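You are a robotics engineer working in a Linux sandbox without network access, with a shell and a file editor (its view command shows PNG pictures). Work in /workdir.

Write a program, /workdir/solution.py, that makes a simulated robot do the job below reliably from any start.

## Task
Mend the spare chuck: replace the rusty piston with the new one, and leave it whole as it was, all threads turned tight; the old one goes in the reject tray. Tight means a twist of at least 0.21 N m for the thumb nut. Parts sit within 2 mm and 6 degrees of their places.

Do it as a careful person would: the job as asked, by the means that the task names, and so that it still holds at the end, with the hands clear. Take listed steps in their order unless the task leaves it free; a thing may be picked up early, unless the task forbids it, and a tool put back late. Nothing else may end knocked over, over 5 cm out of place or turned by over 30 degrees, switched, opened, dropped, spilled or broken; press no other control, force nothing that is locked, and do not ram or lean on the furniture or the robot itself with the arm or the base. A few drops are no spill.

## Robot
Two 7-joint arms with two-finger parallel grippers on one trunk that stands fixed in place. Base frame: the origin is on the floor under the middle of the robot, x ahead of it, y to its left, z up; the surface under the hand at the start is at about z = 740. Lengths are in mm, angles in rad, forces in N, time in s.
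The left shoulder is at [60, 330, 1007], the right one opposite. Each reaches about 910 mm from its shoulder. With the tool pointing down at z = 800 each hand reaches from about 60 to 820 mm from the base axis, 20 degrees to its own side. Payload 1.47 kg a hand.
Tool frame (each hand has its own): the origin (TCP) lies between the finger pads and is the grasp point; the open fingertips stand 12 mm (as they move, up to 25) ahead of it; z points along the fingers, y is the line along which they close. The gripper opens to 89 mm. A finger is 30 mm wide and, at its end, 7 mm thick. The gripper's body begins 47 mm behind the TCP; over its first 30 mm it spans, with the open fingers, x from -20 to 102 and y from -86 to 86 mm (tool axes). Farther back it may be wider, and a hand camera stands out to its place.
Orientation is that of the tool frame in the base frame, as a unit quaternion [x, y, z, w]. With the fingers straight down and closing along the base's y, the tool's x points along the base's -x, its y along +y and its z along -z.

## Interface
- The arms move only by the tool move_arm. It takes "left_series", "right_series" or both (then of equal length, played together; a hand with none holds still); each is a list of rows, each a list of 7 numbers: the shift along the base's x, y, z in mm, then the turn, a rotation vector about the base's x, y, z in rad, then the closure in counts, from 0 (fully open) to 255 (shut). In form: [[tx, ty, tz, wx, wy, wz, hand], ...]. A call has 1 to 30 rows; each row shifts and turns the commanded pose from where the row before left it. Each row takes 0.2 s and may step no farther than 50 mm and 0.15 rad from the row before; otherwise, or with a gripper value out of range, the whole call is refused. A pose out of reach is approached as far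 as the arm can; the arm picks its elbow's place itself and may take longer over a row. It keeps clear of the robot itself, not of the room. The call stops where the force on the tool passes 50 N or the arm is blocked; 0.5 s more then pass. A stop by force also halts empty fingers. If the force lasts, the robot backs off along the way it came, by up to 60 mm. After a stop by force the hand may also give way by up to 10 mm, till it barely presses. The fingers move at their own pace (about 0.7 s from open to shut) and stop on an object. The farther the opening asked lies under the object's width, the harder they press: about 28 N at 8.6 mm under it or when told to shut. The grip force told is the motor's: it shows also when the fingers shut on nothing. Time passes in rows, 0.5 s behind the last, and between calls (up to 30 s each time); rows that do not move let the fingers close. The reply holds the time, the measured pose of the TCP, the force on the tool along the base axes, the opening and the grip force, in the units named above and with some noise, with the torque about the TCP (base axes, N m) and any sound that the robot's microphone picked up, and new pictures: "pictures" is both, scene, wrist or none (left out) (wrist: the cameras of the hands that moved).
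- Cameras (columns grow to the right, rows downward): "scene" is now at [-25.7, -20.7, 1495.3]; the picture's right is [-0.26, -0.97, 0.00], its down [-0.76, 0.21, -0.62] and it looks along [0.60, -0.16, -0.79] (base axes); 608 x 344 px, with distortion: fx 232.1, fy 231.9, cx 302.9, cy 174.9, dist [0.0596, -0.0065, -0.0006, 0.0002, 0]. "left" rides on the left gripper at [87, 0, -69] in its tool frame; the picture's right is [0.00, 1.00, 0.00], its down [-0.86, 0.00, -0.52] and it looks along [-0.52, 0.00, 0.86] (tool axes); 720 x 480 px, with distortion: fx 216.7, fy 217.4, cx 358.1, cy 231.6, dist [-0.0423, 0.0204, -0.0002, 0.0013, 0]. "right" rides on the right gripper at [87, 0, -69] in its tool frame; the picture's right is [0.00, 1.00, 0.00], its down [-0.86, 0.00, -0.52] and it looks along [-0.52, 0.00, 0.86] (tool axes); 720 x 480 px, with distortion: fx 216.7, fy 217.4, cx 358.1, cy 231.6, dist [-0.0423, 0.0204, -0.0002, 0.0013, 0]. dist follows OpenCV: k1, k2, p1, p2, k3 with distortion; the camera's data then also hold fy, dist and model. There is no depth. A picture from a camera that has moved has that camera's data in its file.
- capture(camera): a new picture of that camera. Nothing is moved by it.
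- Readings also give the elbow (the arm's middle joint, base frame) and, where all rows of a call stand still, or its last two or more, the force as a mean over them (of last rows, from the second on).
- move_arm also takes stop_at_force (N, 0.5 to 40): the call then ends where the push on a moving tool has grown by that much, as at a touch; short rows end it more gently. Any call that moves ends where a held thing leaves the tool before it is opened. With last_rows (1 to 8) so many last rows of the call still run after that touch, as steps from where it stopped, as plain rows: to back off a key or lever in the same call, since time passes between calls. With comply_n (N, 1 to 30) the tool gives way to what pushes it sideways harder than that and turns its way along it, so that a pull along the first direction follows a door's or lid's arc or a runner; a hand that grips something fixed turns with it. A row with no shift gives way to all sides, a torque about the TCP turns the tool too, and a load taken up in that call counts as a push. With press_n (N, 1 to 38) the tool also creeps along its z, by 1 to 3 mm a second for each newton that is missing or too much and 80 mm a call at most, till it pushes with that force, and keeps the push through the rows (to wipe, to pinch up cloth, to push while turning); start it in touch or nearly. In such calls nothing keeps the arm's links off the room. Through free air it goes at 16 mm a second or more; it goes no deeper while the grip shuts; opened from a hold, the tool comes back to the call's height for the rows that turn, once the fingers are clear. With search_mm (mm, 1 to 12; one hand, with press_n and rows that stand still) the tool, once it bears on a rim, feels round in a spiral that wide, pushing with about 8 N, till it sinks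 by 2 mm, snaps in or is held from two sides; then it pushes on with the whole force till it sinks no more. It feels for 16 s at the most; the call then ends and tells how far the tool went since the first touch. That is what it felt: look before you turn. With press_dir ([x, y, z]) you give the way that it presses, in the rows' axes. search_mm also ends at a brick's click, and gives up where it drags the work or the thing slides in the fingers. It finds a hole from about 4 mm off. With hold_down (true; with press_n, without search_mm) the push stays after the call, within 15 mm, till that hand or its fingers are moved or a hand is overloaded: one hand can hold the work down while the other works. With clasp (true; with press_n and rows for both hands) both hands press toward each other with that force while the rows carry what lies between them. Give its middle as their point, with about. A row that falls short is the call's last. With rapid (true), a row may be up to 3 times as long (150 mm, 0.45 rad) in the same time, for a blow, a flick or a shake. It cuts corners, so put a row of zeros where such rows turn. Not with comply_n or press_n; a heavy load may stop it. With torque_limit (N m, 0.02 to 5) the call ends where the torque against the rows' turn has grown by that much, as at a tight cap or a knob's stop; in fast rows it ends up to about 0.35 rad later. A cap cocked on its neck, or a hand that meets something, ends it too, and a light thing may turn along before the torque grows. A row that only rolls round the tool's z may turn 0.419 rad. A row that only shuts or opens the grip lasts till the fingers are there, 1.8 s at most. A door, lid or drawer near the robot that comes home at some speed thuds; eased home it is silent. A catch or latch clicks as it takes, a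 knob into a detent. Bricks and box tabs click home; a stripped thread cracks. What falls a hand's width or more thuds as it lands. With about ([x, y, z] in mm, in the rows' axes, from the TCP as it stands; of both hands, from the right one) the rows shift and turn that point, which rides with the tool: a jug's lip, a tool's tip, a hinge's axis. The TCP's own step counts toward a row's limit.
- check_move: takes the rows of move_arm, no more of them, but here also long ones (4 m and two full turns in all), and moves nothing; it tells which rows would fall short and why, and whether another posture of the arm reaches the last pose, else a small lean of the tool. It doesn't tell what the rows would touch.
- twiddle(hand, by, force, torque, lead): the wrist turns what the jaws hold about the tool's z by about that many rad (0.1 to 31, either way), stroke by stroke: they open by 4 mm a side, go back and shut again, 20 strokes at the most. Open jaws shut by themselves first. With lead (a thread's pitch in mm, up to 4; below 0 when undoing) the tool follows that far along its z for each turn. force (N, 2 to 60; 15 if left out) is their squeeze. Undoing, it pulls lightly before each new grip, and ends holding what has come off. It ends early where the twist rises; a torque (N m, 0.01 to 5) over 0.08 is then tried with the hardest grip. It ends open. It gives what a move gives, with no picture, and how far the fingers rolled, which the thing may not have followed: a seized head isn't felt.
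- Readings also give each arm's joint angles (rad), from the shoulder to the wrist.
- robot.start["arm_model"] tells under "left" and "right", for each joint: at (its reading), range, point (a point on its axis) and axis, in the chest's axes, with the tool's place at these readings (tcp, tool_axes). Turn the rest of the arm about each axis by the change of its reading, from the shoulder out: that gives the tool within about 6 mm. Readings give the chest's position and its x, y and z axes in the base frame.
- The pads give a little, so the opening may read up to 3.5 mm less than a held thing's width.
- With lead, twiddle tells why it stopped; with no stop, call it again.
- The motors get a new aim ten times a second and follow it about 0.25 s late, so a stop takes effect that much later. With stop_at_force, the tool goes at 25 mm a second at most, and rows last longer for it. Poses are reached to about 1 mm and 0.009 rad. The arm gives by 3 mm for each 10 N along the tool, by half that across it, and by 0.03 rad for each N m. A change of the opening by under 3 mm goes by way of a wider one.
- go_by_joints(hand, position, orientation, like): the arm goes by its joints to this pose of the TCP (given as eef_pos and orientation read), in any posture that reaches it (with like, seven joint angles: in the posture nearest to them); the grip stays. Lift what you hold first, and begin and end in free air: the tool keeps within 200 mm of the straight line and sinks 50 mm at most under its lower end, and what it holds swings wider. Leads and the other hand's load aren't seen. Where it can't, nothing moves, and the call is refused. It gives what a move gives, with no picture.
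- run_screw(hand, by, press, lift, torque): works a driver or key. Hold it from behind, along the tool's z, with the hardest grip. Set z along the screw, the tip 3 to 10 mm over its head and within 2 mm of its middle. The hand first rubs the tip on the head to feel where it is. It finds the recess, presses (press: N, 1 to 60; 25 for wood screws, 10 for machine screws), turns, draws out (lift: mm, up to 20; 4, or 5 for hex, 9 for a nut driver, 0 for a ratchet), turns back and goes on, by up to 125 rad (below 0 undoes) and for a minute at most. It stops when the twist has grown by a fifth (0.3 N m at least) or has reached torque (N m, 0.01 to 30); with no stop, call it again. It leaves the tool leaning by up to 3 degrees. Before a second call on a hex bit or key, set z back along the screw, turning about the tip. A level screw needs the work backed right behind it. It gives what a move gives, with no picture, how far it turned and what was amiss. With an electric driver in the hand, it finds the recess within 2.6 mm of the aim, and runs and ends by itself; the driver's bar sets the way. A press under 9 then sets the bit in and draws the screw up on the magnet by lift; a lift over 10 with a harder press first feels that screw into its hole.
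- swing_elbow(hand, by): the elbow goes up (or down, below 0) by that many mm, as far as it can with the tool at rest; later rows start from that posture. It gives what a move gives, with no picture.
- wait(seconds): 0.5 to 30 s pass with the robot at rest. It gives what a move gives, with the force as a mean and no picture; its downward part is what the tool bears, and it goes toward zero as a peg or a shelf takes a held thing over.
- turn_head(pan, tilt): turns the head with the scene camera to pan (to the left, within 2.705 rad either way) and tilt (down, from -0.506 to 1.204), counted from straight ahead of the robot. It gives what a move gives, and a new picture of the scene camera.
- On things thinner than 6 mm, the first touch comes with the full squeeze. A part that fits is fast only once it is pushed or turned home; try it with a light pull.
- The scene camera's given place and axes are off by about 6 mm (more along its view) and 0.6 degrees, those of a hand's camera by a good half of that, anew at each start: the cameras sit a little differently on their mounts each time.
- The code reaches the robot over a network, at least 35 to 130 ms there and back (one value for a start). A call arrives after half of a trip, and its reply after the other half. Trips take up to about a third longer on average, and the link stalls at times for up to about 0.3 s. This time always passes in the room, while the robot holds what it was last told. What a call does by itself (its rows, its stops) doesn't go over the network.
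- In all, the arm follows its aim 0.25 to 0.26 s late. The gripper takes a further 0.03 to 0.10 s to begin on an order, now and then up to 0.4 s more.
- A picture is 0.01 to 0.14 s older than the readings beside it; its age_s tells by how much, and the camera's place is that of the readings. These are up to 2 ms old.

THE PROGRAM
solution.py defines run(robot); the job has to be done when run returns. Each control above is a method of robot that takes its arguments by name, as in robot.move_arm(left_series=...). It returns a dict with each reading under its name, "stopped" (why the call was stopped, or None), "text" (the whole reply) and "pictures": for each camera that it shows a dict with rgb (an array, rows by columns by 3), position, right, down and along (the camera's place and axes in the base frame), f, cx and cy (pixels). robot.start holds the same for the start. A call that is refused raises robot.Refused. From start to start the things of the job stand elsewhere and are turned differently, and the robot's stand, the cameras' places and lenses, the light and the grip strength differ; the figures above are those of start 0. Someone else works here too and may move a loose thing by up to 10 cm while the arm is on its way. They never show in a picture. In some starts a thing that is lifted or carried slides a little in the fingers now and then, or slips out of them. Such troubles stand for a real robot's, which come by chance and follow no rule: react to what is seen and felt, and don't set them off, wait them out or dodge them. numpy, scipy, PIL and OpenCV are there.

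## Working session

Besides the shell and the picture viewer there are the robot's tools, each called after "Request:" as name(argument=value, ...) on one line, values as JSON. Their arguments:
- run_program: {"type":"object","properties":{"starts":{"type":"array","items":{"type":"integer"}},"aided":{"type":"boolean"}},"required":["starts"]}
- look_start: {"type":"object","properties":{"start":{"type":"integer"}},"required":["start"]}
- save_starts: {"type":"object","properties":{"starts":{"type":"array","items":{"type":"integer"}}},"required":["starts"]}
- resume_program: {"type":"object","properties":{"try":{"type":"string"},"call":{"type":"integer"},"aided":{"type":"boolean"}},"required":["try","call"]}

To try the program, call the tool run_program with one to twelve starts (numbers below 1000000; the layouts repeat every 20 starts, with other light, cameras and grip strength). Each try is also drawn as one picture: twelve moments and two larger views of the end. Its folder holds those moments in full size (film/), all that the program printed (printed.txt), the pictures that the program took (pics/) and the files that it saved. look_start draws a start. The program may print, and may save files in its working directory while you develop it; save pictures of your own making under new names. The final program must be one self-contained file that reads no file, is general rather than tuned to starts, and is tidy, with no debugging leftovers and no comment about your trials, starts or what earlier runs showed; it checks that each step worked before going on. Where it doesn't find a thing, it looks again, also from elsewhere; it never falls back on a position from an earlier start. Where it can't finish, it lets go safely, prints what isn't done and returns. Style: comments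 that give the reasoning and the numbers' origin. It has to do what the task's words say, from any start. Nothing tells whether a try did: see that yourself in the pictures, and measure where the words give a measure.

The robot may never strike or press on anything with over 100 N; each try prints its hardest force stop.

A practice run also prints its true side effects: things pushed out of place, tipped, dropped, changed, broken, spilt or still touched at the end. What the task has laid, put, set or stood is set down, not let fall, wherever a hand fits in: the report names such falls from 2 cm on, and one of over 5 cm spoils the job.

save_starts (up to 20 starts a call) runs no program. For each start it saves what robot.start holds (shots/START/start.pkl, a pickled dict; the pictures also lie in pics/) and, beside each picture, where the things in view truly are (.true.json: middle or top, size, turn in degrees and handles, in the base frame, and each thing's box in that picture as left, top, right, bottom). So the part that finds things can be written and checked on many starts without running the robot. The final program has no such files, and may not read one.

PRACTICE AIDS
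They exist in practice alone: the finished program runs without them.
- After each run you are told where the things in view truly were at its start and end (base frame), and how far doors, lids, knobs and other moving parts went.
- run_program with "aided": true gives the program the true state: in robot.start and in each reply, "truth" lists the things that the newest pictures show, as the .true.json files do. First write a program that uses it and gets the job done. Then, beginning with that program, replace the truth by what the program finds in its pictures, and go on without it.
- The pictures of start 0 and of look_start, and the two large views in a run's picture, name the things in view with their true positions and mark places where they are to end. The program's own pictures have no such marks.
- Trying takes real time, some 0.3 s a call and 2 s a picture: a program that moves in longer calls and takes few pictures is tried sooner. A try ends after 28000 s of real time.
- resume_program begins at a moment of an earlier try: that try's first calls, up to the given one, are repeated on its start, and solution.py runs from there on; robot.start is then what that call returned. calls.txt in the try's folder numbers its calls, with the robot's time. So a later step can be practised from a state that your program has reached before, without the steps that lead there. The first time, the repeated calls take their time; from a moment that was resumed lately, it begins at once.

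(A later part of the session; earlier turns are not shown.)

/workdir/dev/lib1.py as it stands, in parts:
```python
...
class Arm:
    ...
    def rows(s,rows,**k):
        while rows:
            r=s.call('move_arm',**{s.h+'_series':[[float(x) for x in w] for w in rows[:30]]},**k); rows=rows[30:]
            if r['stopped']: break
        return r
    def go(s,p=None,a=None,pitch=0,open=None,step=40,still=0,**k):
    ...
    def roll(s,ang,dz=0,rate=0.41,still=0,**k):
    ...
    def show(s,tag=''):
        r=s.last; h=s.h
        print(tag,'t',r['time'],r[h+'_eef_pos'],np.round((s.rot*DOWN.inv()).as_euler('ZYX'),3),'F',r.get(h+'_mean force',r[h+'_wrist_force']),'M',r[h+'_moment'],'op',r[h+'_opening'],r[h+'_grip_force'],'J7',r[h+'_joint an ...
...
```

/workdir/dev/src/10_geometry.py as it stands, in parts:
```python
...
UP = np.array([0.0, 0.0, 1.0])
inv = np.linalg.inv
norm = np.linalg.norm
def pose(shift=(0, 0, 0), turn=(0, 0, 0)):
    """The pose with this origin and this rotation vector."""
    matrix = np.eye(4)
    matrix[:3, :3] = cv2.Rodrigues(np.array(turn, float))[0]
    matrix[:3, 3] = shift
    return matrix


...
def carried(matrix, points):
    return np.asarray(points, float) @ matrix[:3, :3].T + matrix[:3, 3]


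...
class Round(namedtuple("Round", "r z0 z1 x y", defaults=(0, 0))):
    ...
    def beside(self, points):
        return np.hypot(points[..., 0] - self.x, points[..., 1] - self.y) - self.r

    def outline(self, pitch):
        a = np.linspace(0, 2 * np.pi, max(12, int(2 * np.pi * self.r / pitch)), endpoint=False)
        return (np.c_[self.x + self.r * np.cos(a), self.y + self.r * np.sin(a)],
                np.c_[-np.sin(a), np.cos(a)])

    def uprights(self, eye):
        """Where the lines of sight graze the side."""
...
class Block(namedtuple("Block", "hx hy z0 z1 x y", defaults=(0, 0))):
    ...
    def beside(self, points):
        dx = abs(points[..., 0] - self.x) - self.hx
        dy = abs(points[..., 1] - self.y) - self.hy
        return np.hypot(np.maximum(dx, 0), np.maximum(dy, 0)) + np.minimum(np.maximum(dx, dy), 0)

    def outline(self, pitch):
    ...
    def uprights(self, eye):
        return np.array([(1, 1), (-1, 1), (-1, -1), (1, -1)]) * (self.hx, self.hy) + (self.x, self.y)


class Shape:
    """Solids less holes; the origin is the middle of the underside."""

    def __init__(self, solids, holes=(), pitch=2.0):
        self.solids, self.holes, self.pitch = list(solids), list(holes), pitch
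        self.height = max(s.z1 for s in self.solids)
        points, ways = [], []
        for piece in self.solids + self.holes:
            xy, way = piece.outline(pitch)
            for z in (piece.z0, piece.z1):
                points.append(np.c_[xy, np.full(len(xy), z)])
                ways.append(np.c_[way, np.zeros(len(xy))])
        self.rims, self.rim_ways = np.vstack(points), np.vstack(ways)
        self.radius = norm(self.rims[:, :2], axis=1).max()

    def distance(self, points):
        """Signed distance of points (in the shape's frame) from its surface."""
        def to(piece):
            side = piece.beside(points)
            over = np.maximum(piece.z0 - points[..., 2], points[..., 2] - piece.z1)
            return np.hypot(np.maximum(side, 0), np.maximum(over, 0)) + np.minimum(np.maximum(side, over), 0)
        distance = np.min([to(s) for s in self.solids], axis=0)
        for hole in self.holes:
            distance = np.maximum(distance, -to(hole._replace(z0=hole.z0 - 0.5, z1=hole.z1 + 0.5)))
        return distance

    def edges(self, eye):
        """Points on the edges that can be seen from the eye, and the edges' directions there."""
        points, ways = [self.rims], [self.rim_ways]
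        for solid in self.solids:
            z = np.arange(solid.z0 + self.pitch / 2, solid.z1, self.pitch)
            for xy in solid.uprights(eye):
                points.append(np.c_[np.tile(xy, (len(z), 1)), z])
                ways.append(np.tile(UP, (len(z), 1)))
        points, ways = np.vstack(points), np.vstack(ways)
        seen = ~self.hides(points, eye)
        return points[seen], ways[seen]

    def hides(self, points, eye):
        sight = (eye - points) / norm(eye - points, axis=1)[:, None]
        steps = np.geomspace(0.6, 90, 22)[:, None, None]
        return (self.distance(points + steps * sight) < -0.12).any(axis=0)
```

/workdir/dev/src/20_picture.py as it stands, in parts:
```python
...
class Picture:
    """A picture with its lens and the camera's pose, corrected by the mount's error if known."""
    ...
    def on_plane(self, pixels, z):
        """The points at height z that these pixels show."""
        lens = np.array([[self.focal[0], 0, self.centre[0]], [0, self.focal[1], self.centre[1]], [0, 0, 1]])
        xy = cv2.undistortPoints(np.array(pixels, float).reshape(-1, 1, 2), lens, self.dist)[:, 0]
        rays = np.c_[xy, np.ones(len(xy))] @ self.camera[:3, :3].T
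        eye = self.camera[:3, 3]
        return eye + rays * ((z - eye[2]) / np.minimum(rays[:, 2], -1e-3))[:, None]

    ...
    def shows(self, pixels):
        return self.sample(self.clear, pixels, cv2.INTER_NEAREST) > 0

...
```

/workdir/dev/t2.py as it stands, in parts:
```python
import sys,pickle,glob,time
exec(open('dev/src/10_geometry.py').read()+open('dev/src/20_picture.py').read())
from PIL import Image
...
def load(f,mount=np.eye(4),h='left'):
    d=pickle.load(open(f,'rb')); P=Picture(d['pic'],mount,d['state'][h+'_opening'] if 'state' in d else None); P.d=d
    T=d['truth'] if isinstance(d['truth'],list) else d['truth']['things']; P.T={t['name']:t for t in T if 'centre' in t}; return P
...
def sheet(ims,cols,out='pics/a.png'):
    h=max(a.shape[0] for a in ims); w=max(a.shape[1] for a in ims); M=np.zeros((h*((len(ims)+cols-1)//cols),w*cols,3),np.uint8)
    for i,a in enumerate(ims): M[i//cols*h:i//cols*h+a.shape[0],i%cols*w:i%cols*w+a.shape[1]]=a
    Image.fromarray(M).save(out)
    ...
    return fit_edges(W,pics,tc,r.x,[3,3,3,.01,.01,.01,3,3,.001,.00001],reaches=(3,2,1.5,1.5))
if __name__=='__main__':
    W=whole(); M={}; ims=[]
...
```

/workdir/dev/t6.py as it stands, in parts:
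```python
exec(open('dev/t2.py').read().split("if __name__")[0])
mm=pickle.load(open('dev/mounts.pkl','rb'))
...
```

View /workdir/pics/a.png

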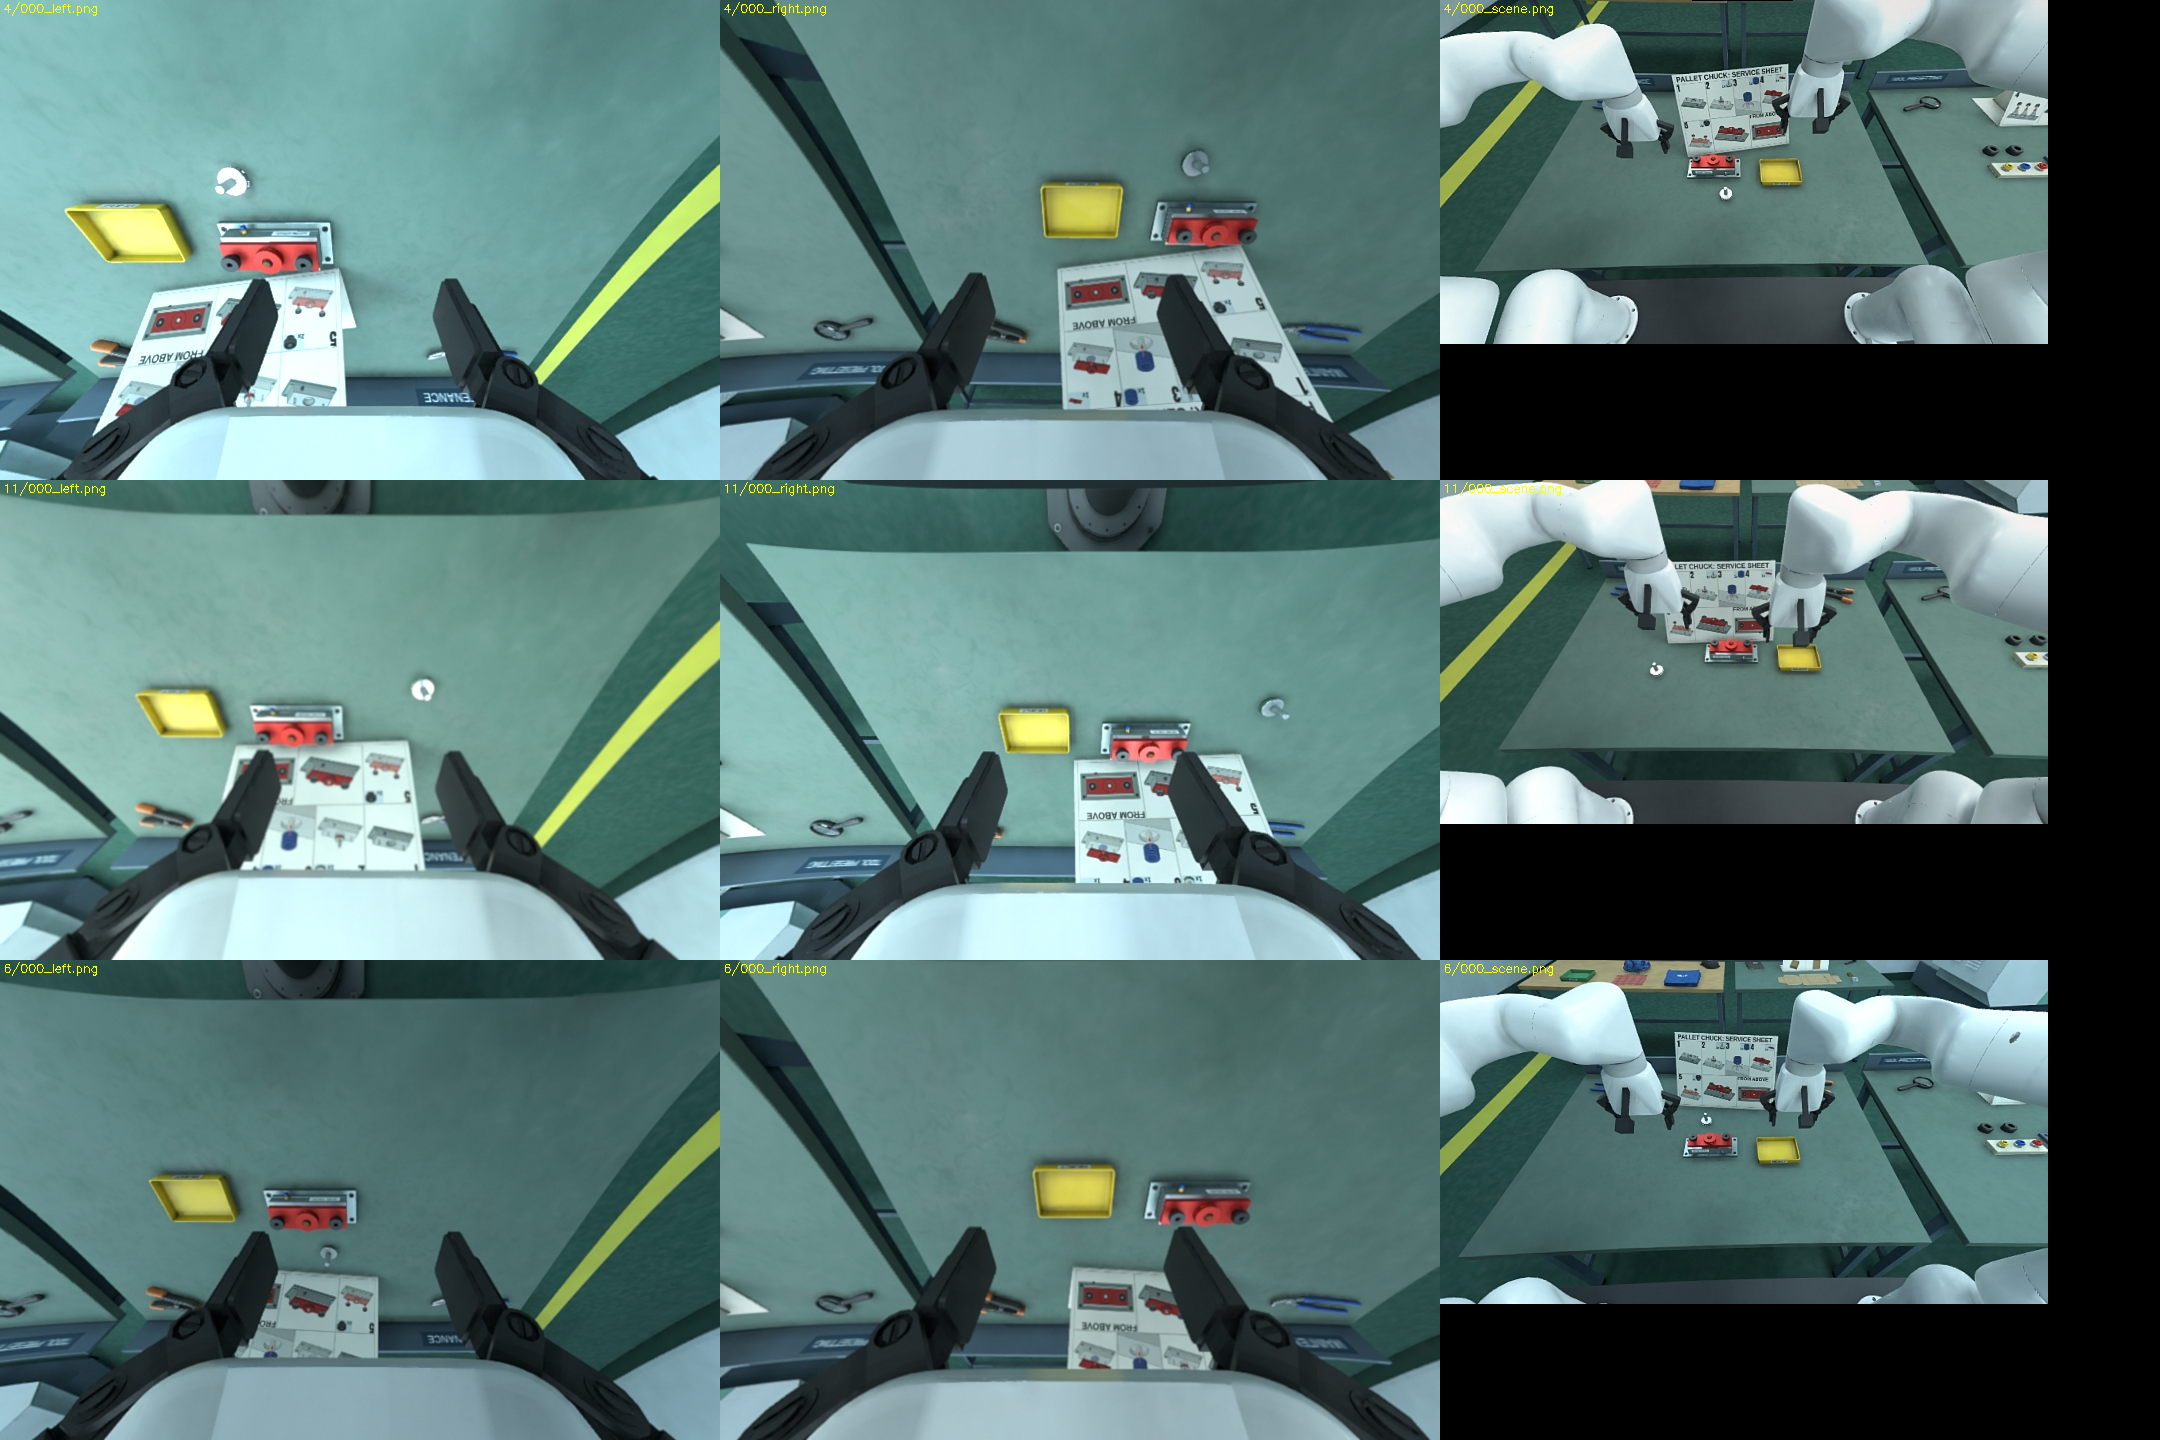

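```bash
cd /workdir && grep -h '^new' runs/009_start*/printed.txt | sed 's/.*op //' | awk '{print $1,$2}' | tr '\n' ';'; cp dev/lib1.py solution.py; cat >> solution.py <<'EOF'

def run(robot):
    L=Arm(robot,'left'); R=Arm(robot,'right')
    R.go([300,-480,1000])
    def chk(rows):
        r=robot.check_move(left_series=rows); print({k:v for k,v in r.items() if k not in('pictures','truth')})
    chk([[0,0,-100,0,0,0,0]])
    chk([[0,0,-100,0,0,0,0],[500,0,0,0,0,0,0],[-500,0,0,0,0,0,0]])
    chk([[0,0,-100,0,0,-1,0]])
    chk([[0,0,-100,0,0,2.7,0],[0,0,0,0,0,2.5,0]])
    L.go([450,100,900]); L.roll(2.6)
    for p in (0.5,0.8,1.1,0):
        L.go([450,100,860],pitch=p); L.show(str(p)); print(L.last['left_joint angles'],L.last['left_elbow'])
    try:
        L.rows([[20,0,0,0,0,0.41,0]]); L.show('rollshift')
    except robot.Refused as e: print('refused',e)
EOF
```

```text
13.4 27.4;13.4 27.8;13.8 27.5;13.9 27.9;14.1 28.0;13.9 27.8;13.9 27.9;13.8 27.5;14.3 27.7;14.2 28.0;14.0 27.9;13.8 27.8;14.0 27.9;14.3 28.1;13.9 28.0;13.6 27.6;13.9 27.5;14.0 28.1;14.0 27.7;13.9 28.2;14.0 28.0;13.9 28.3;14.2 27.4;
```

Request:
run_program(starts=[0], aided=true)

```text
start 0: the program ran to its end; ended at 13 s after 12 calls; force stops 0; side effects: none; picture: runs/010_start0/film.png
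truly, at the start (base frame, mm): new piston middle [527.0, -99.0, 764.0], turned -76.0 degrees; chuck cover middle [610.0, 0.0, 791.0], turned -90.0 degrees; thumb nut middle [610.0, 60.0, 799.0], turned -90.0 degrees; thumb nut middle [610.0, -60.0, 799.0], turned -90.0 degrees; rusty piston middle [610.0, 0.0, 784.0], turned -90.0 degrees; reject tray top [585.0, -250.0, 744.0], turned -90.0 degrees; reject tray middle [585.0, -250.0, 752.0], turned -90.0 degrees; leaflet middle [834.0, 51.0, 873.0], turned -77.0 degrees
truly, at the end (base frame, mm): new piston middle [527.0, -99.0, 764.0], turned -76.0 degrees; chuck cover middle [610.0, 0.0, 791.0], turned -90.0 degrees; thumb nut middle [610.0, 60.0, 799.0], turned -90.0 degrees; thumb nut middle [610.0, -60.0, 799.0], turned -90.0 degrees; rusty piston middle [610.0, 0.0, 784.0], turned -90.0 degrees; reject tray top [585.0, -250.0, 744.0], turned -90.0 degrees; leaflet middle [834.0, 51.0, 873.0], turned -77.0 degrees; reject tray middle [585.0, -250.0, 752.0], turned -90.0 degrees
{'stopped': None, 'text': 'every row is in reach', 'every row is in reach': ''}
{'stopped': None, 'text': 'left hand would fall short: row 2, 3 (row 2: the arm is stretched; short by 212.0 mm and 0.0 rad; another posture of the arm reaches the last pose)', 'left hand would fall short': 'row 2, 3 (row 2: the arm is stretched; short by 212.0 mm and 0.0 rad; another posture of the arm reaches the last pose)'}
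{'stopped': None, 'text': 'every row is in reach', 'every row is in reach': ''}
{'stopped': None, 'text': 'every row is in reach', 'every row is in reach': ''}
0.5 t 7.8 [448.9, 100.4, 860.7] [2.605e+00 4.970e-01 2.000e-03] F [-0.2, -0.7, -0.5] M [0.02, 0.04, 0.03] op 88.8 0.1 J7 -0.021 
[0.567, -0.066, -0.031, 2.7, 0.019, 0.01, -0.021] [87.5, 314.8, 1302.7]
0.8 t 9.0 [449.6, 99.8, 859.5] [2.598e+00 7.960e-01 2.000e-03] F [-0.4, -1.2, 0.2] M [0.06, -0.04, 0.01] op 88.8 0.1 J7 0.024 
[0.572, 0.072, -0.059, 2.852, -0.051, -0.576, 0.024] [124.4, 292.5, 1294.6]
1.1 t 10.2 [450.0, 100.7, 860.6] [2.598e+00 1.101e+00 2.000e-03] F [-0.2, 0.8, 0.5] M [0.04, 0.04, 0.01] op 88.8 0.0 J7 0.017 
[0.565, 0.414, -0.052, 2.859, -0.035, -1.232, 0.017] [202.9, 243.3, 1255.5]
0 t 12.6 [450.2, 100.6, 860.3] [ 2.597e+00 -1.000e-03  2.000e-03] F [-1.0, 0.2, 0.3] M [-0.01, -0.02, 0.02] op 88.8 0.1 J7 -0.026 
[0.635, 0.093, -0.106, 2.262, 0.017, 0.789, -0.026] [127.9, 288.1, 1290.6]
refused row 1 steps farther than a row can; nothing moved
```

```bash
cd /workdir
python3 - <<'EOF'
s=open('dev/src/10_geometry.py').read()
i=s.index('class Shape:')
s=s[:i]+'''class Shape:
    """Solids less holes; the origin is the middle of the underside. Edges get a point every pitch mm."""

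    def __init__(self, solids, holes=(), pitch=2.0):
        self.solids, self.holes, self.pitch = list(solids), list(holes), pitch
        points, ways = [], []
        for piece in self.solids + self.holes:
            xy, way = piece.outline(pitch)
            for z in (piece.z0, piece.z1):
                points.append(np.c_[xy, np.full(len(xy), z)])
                ways.append(np.c_[way, np.zeros(len(xy))])
        self.rims, self.rim_ways = np.vstack(points), np.vstack(ways)
        self.radius, self.height = norm(self.rims[:, :2], axis=1).max(), self.rims[:, 2].max()
        self.is_round = all(isinstance(s, Round) for s in self.solids)

    def distance(self, points):
        """Signed distance of points (in the shape's frame) from its surface."""
        def to(piece):
            side = piece.beside(points)
            over = np.maximum(piece.z0 - points[..., 2], points[..., 2] - piece.z1)
            return np.hypot(np.maximum(side, 0), np.maximum(over, 0)) + np.minimum(np.maximum(side, over), 0)
        distance = np.min([to(s) for s in self.solids], axis=0)
        for hole in self.holes:
            distance = np.maximum(distance, -to(hole._replace(z0=hole.z0 - 0.5, z1=hole.z1 + 0.5)))
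        return distance

    def lines(self, eye):
        """Points on all edges and outlines, and the directions in which these run there."""
        points, ways = [self.rims], [self.rim_ways]
        for solid in self.solids:
            z = np.arange(solid.z0 + self.pitch / 2, solid.z1, self.pitch)
            for xy in solid.uprights(eye):
                points.append(np.c_[np.tile(xy, (len(z), 1)), z])
                ways.append(np.tile(UP, (len(z), 1)))
        return np.vstack(points), np.vstack(ways)

    def edges(self, eye):
        """Those of the lines that can be seen from the eye."""
        points, ways = self.lines(eye)
        seen = ~self.hides(points, eye)
        return points[seen], ways[seen]

    def hides(self, points, eye):
        sight = (eye - points) / norm(eye - points, axis=1)[:, None]
        steps = np.geomspace(0.6, 90, 22)[:, None, None]
        return (self.distance(points + steps * sight) < -0.12).any(axis=0)


class Assembly(Shape):
    """Several shapes, each at its pose."""

    def __init__(self, members):
        self.members = list(members)
        self.rims = np.vstack([carried(at, shape.rims) for shape, at in self.members])

    def distance(self, points):
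        return np.min([shape.distance(carried(inv(at), points)) for shape, at in self.members], axis=0)

    def lines(self, eye):
        lines = [(at, *shape.lines(carried(inv(at), eye))) for shape, at in self.members]
        return (np.vstack([carried(at, points) for at, points, _ in lines]),
                np.vstack([ways @ at[:3, :3].T for at, _, ways in lines]))


def gap(shape, at, others):
    """The room between a shape at this pose and an assembly; below 0 they overlap."""
    return min(others.distance(carried(at, shape.rims)).min(),
               shape.distance(carried(inv(at), others.rims)).min())


'''
open('dev/src/10_geometry.py','w').write(s)
EOF
cat > dev/t7.py <<'EOF'
exec(open('dev/t2.py').read().split("if __name__")[0])
TABLE=740
def tints(P):
    h,w=P.clear.shape
    v,u=np.mgrid[:h,:w].astype(np.float32); u=u/w*2-1; v=v/h*2-1
    terms=np.stack([u**i*v**j for i in range(4) for j in range(4-i)],-1)
    f=P.log@np.float32([[1/3,1,0],[1/3,-1,-1],[1/3,0,1]])
    px=np.stack(np.mgrid[3:w:6,3:h:6],-1).reshape(-1,2)
    X=P.on_plane(px,TABLE)
    k=(abs(X[:,0]-500)<300)&(abs(X[:,1])<450)&P.shows(px)
    A,b=terms[px[k,1],px[k,0]].astype(float),f[px[k,1],px[k,0]]
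    # start from the greener half
    ref=np.median(b[b[:,1]<np.median(b[:,1])],0)
    c=np.zeros((A.shape[1],3)); c[0]=ref
    for s in (2,2,1.5,1,1):
        wt=1/(1+(norm((b-A@c)/(0.15,0.04,0.03),axis=1)/s)**4)
        c=np.linalg.solve(A.T*wt@A+np.diag([0]+[2]*9),A.T*wt@b)
    return f-terms@c.astype(np.float32)
if __name__=='__main__':
    ims=[]
    Ps=[load(f'runs/009_start{s}/snap_over.pkl') for s in (4,6,8)]+[load('runs/009_start4/snap_cal0.pkl'),load('runs/009_start11/snap_cal2.pkl')]
    d=pickle.load(open('shots/6/start.pkl','rb')); Ps.append(Picture(d['pictures']['scene']))
    for P in Ps:
        t=time.time(); T=tints(P); print(time.time()-t)
        odd=norm(T/(0.25,0.07,0.05),axis=2)
        ims+= [P.rgb, np.repeat((np.clip(odd,0,2)*127*P.clear).astype(np.uint8)[...,None],3,2)]
    sheet([cv2.resize(a,None,fx=.7,fy=.7,interpolation=cv2.INTER_AREA) for a in ims],4)
EOF
python3 dev/t7.py
```

```text
0.07538199424743652
0.0529325008392334
0.05284404754638672
0.050170183181762695
0.05055952072143555
0.027561426162719727
```

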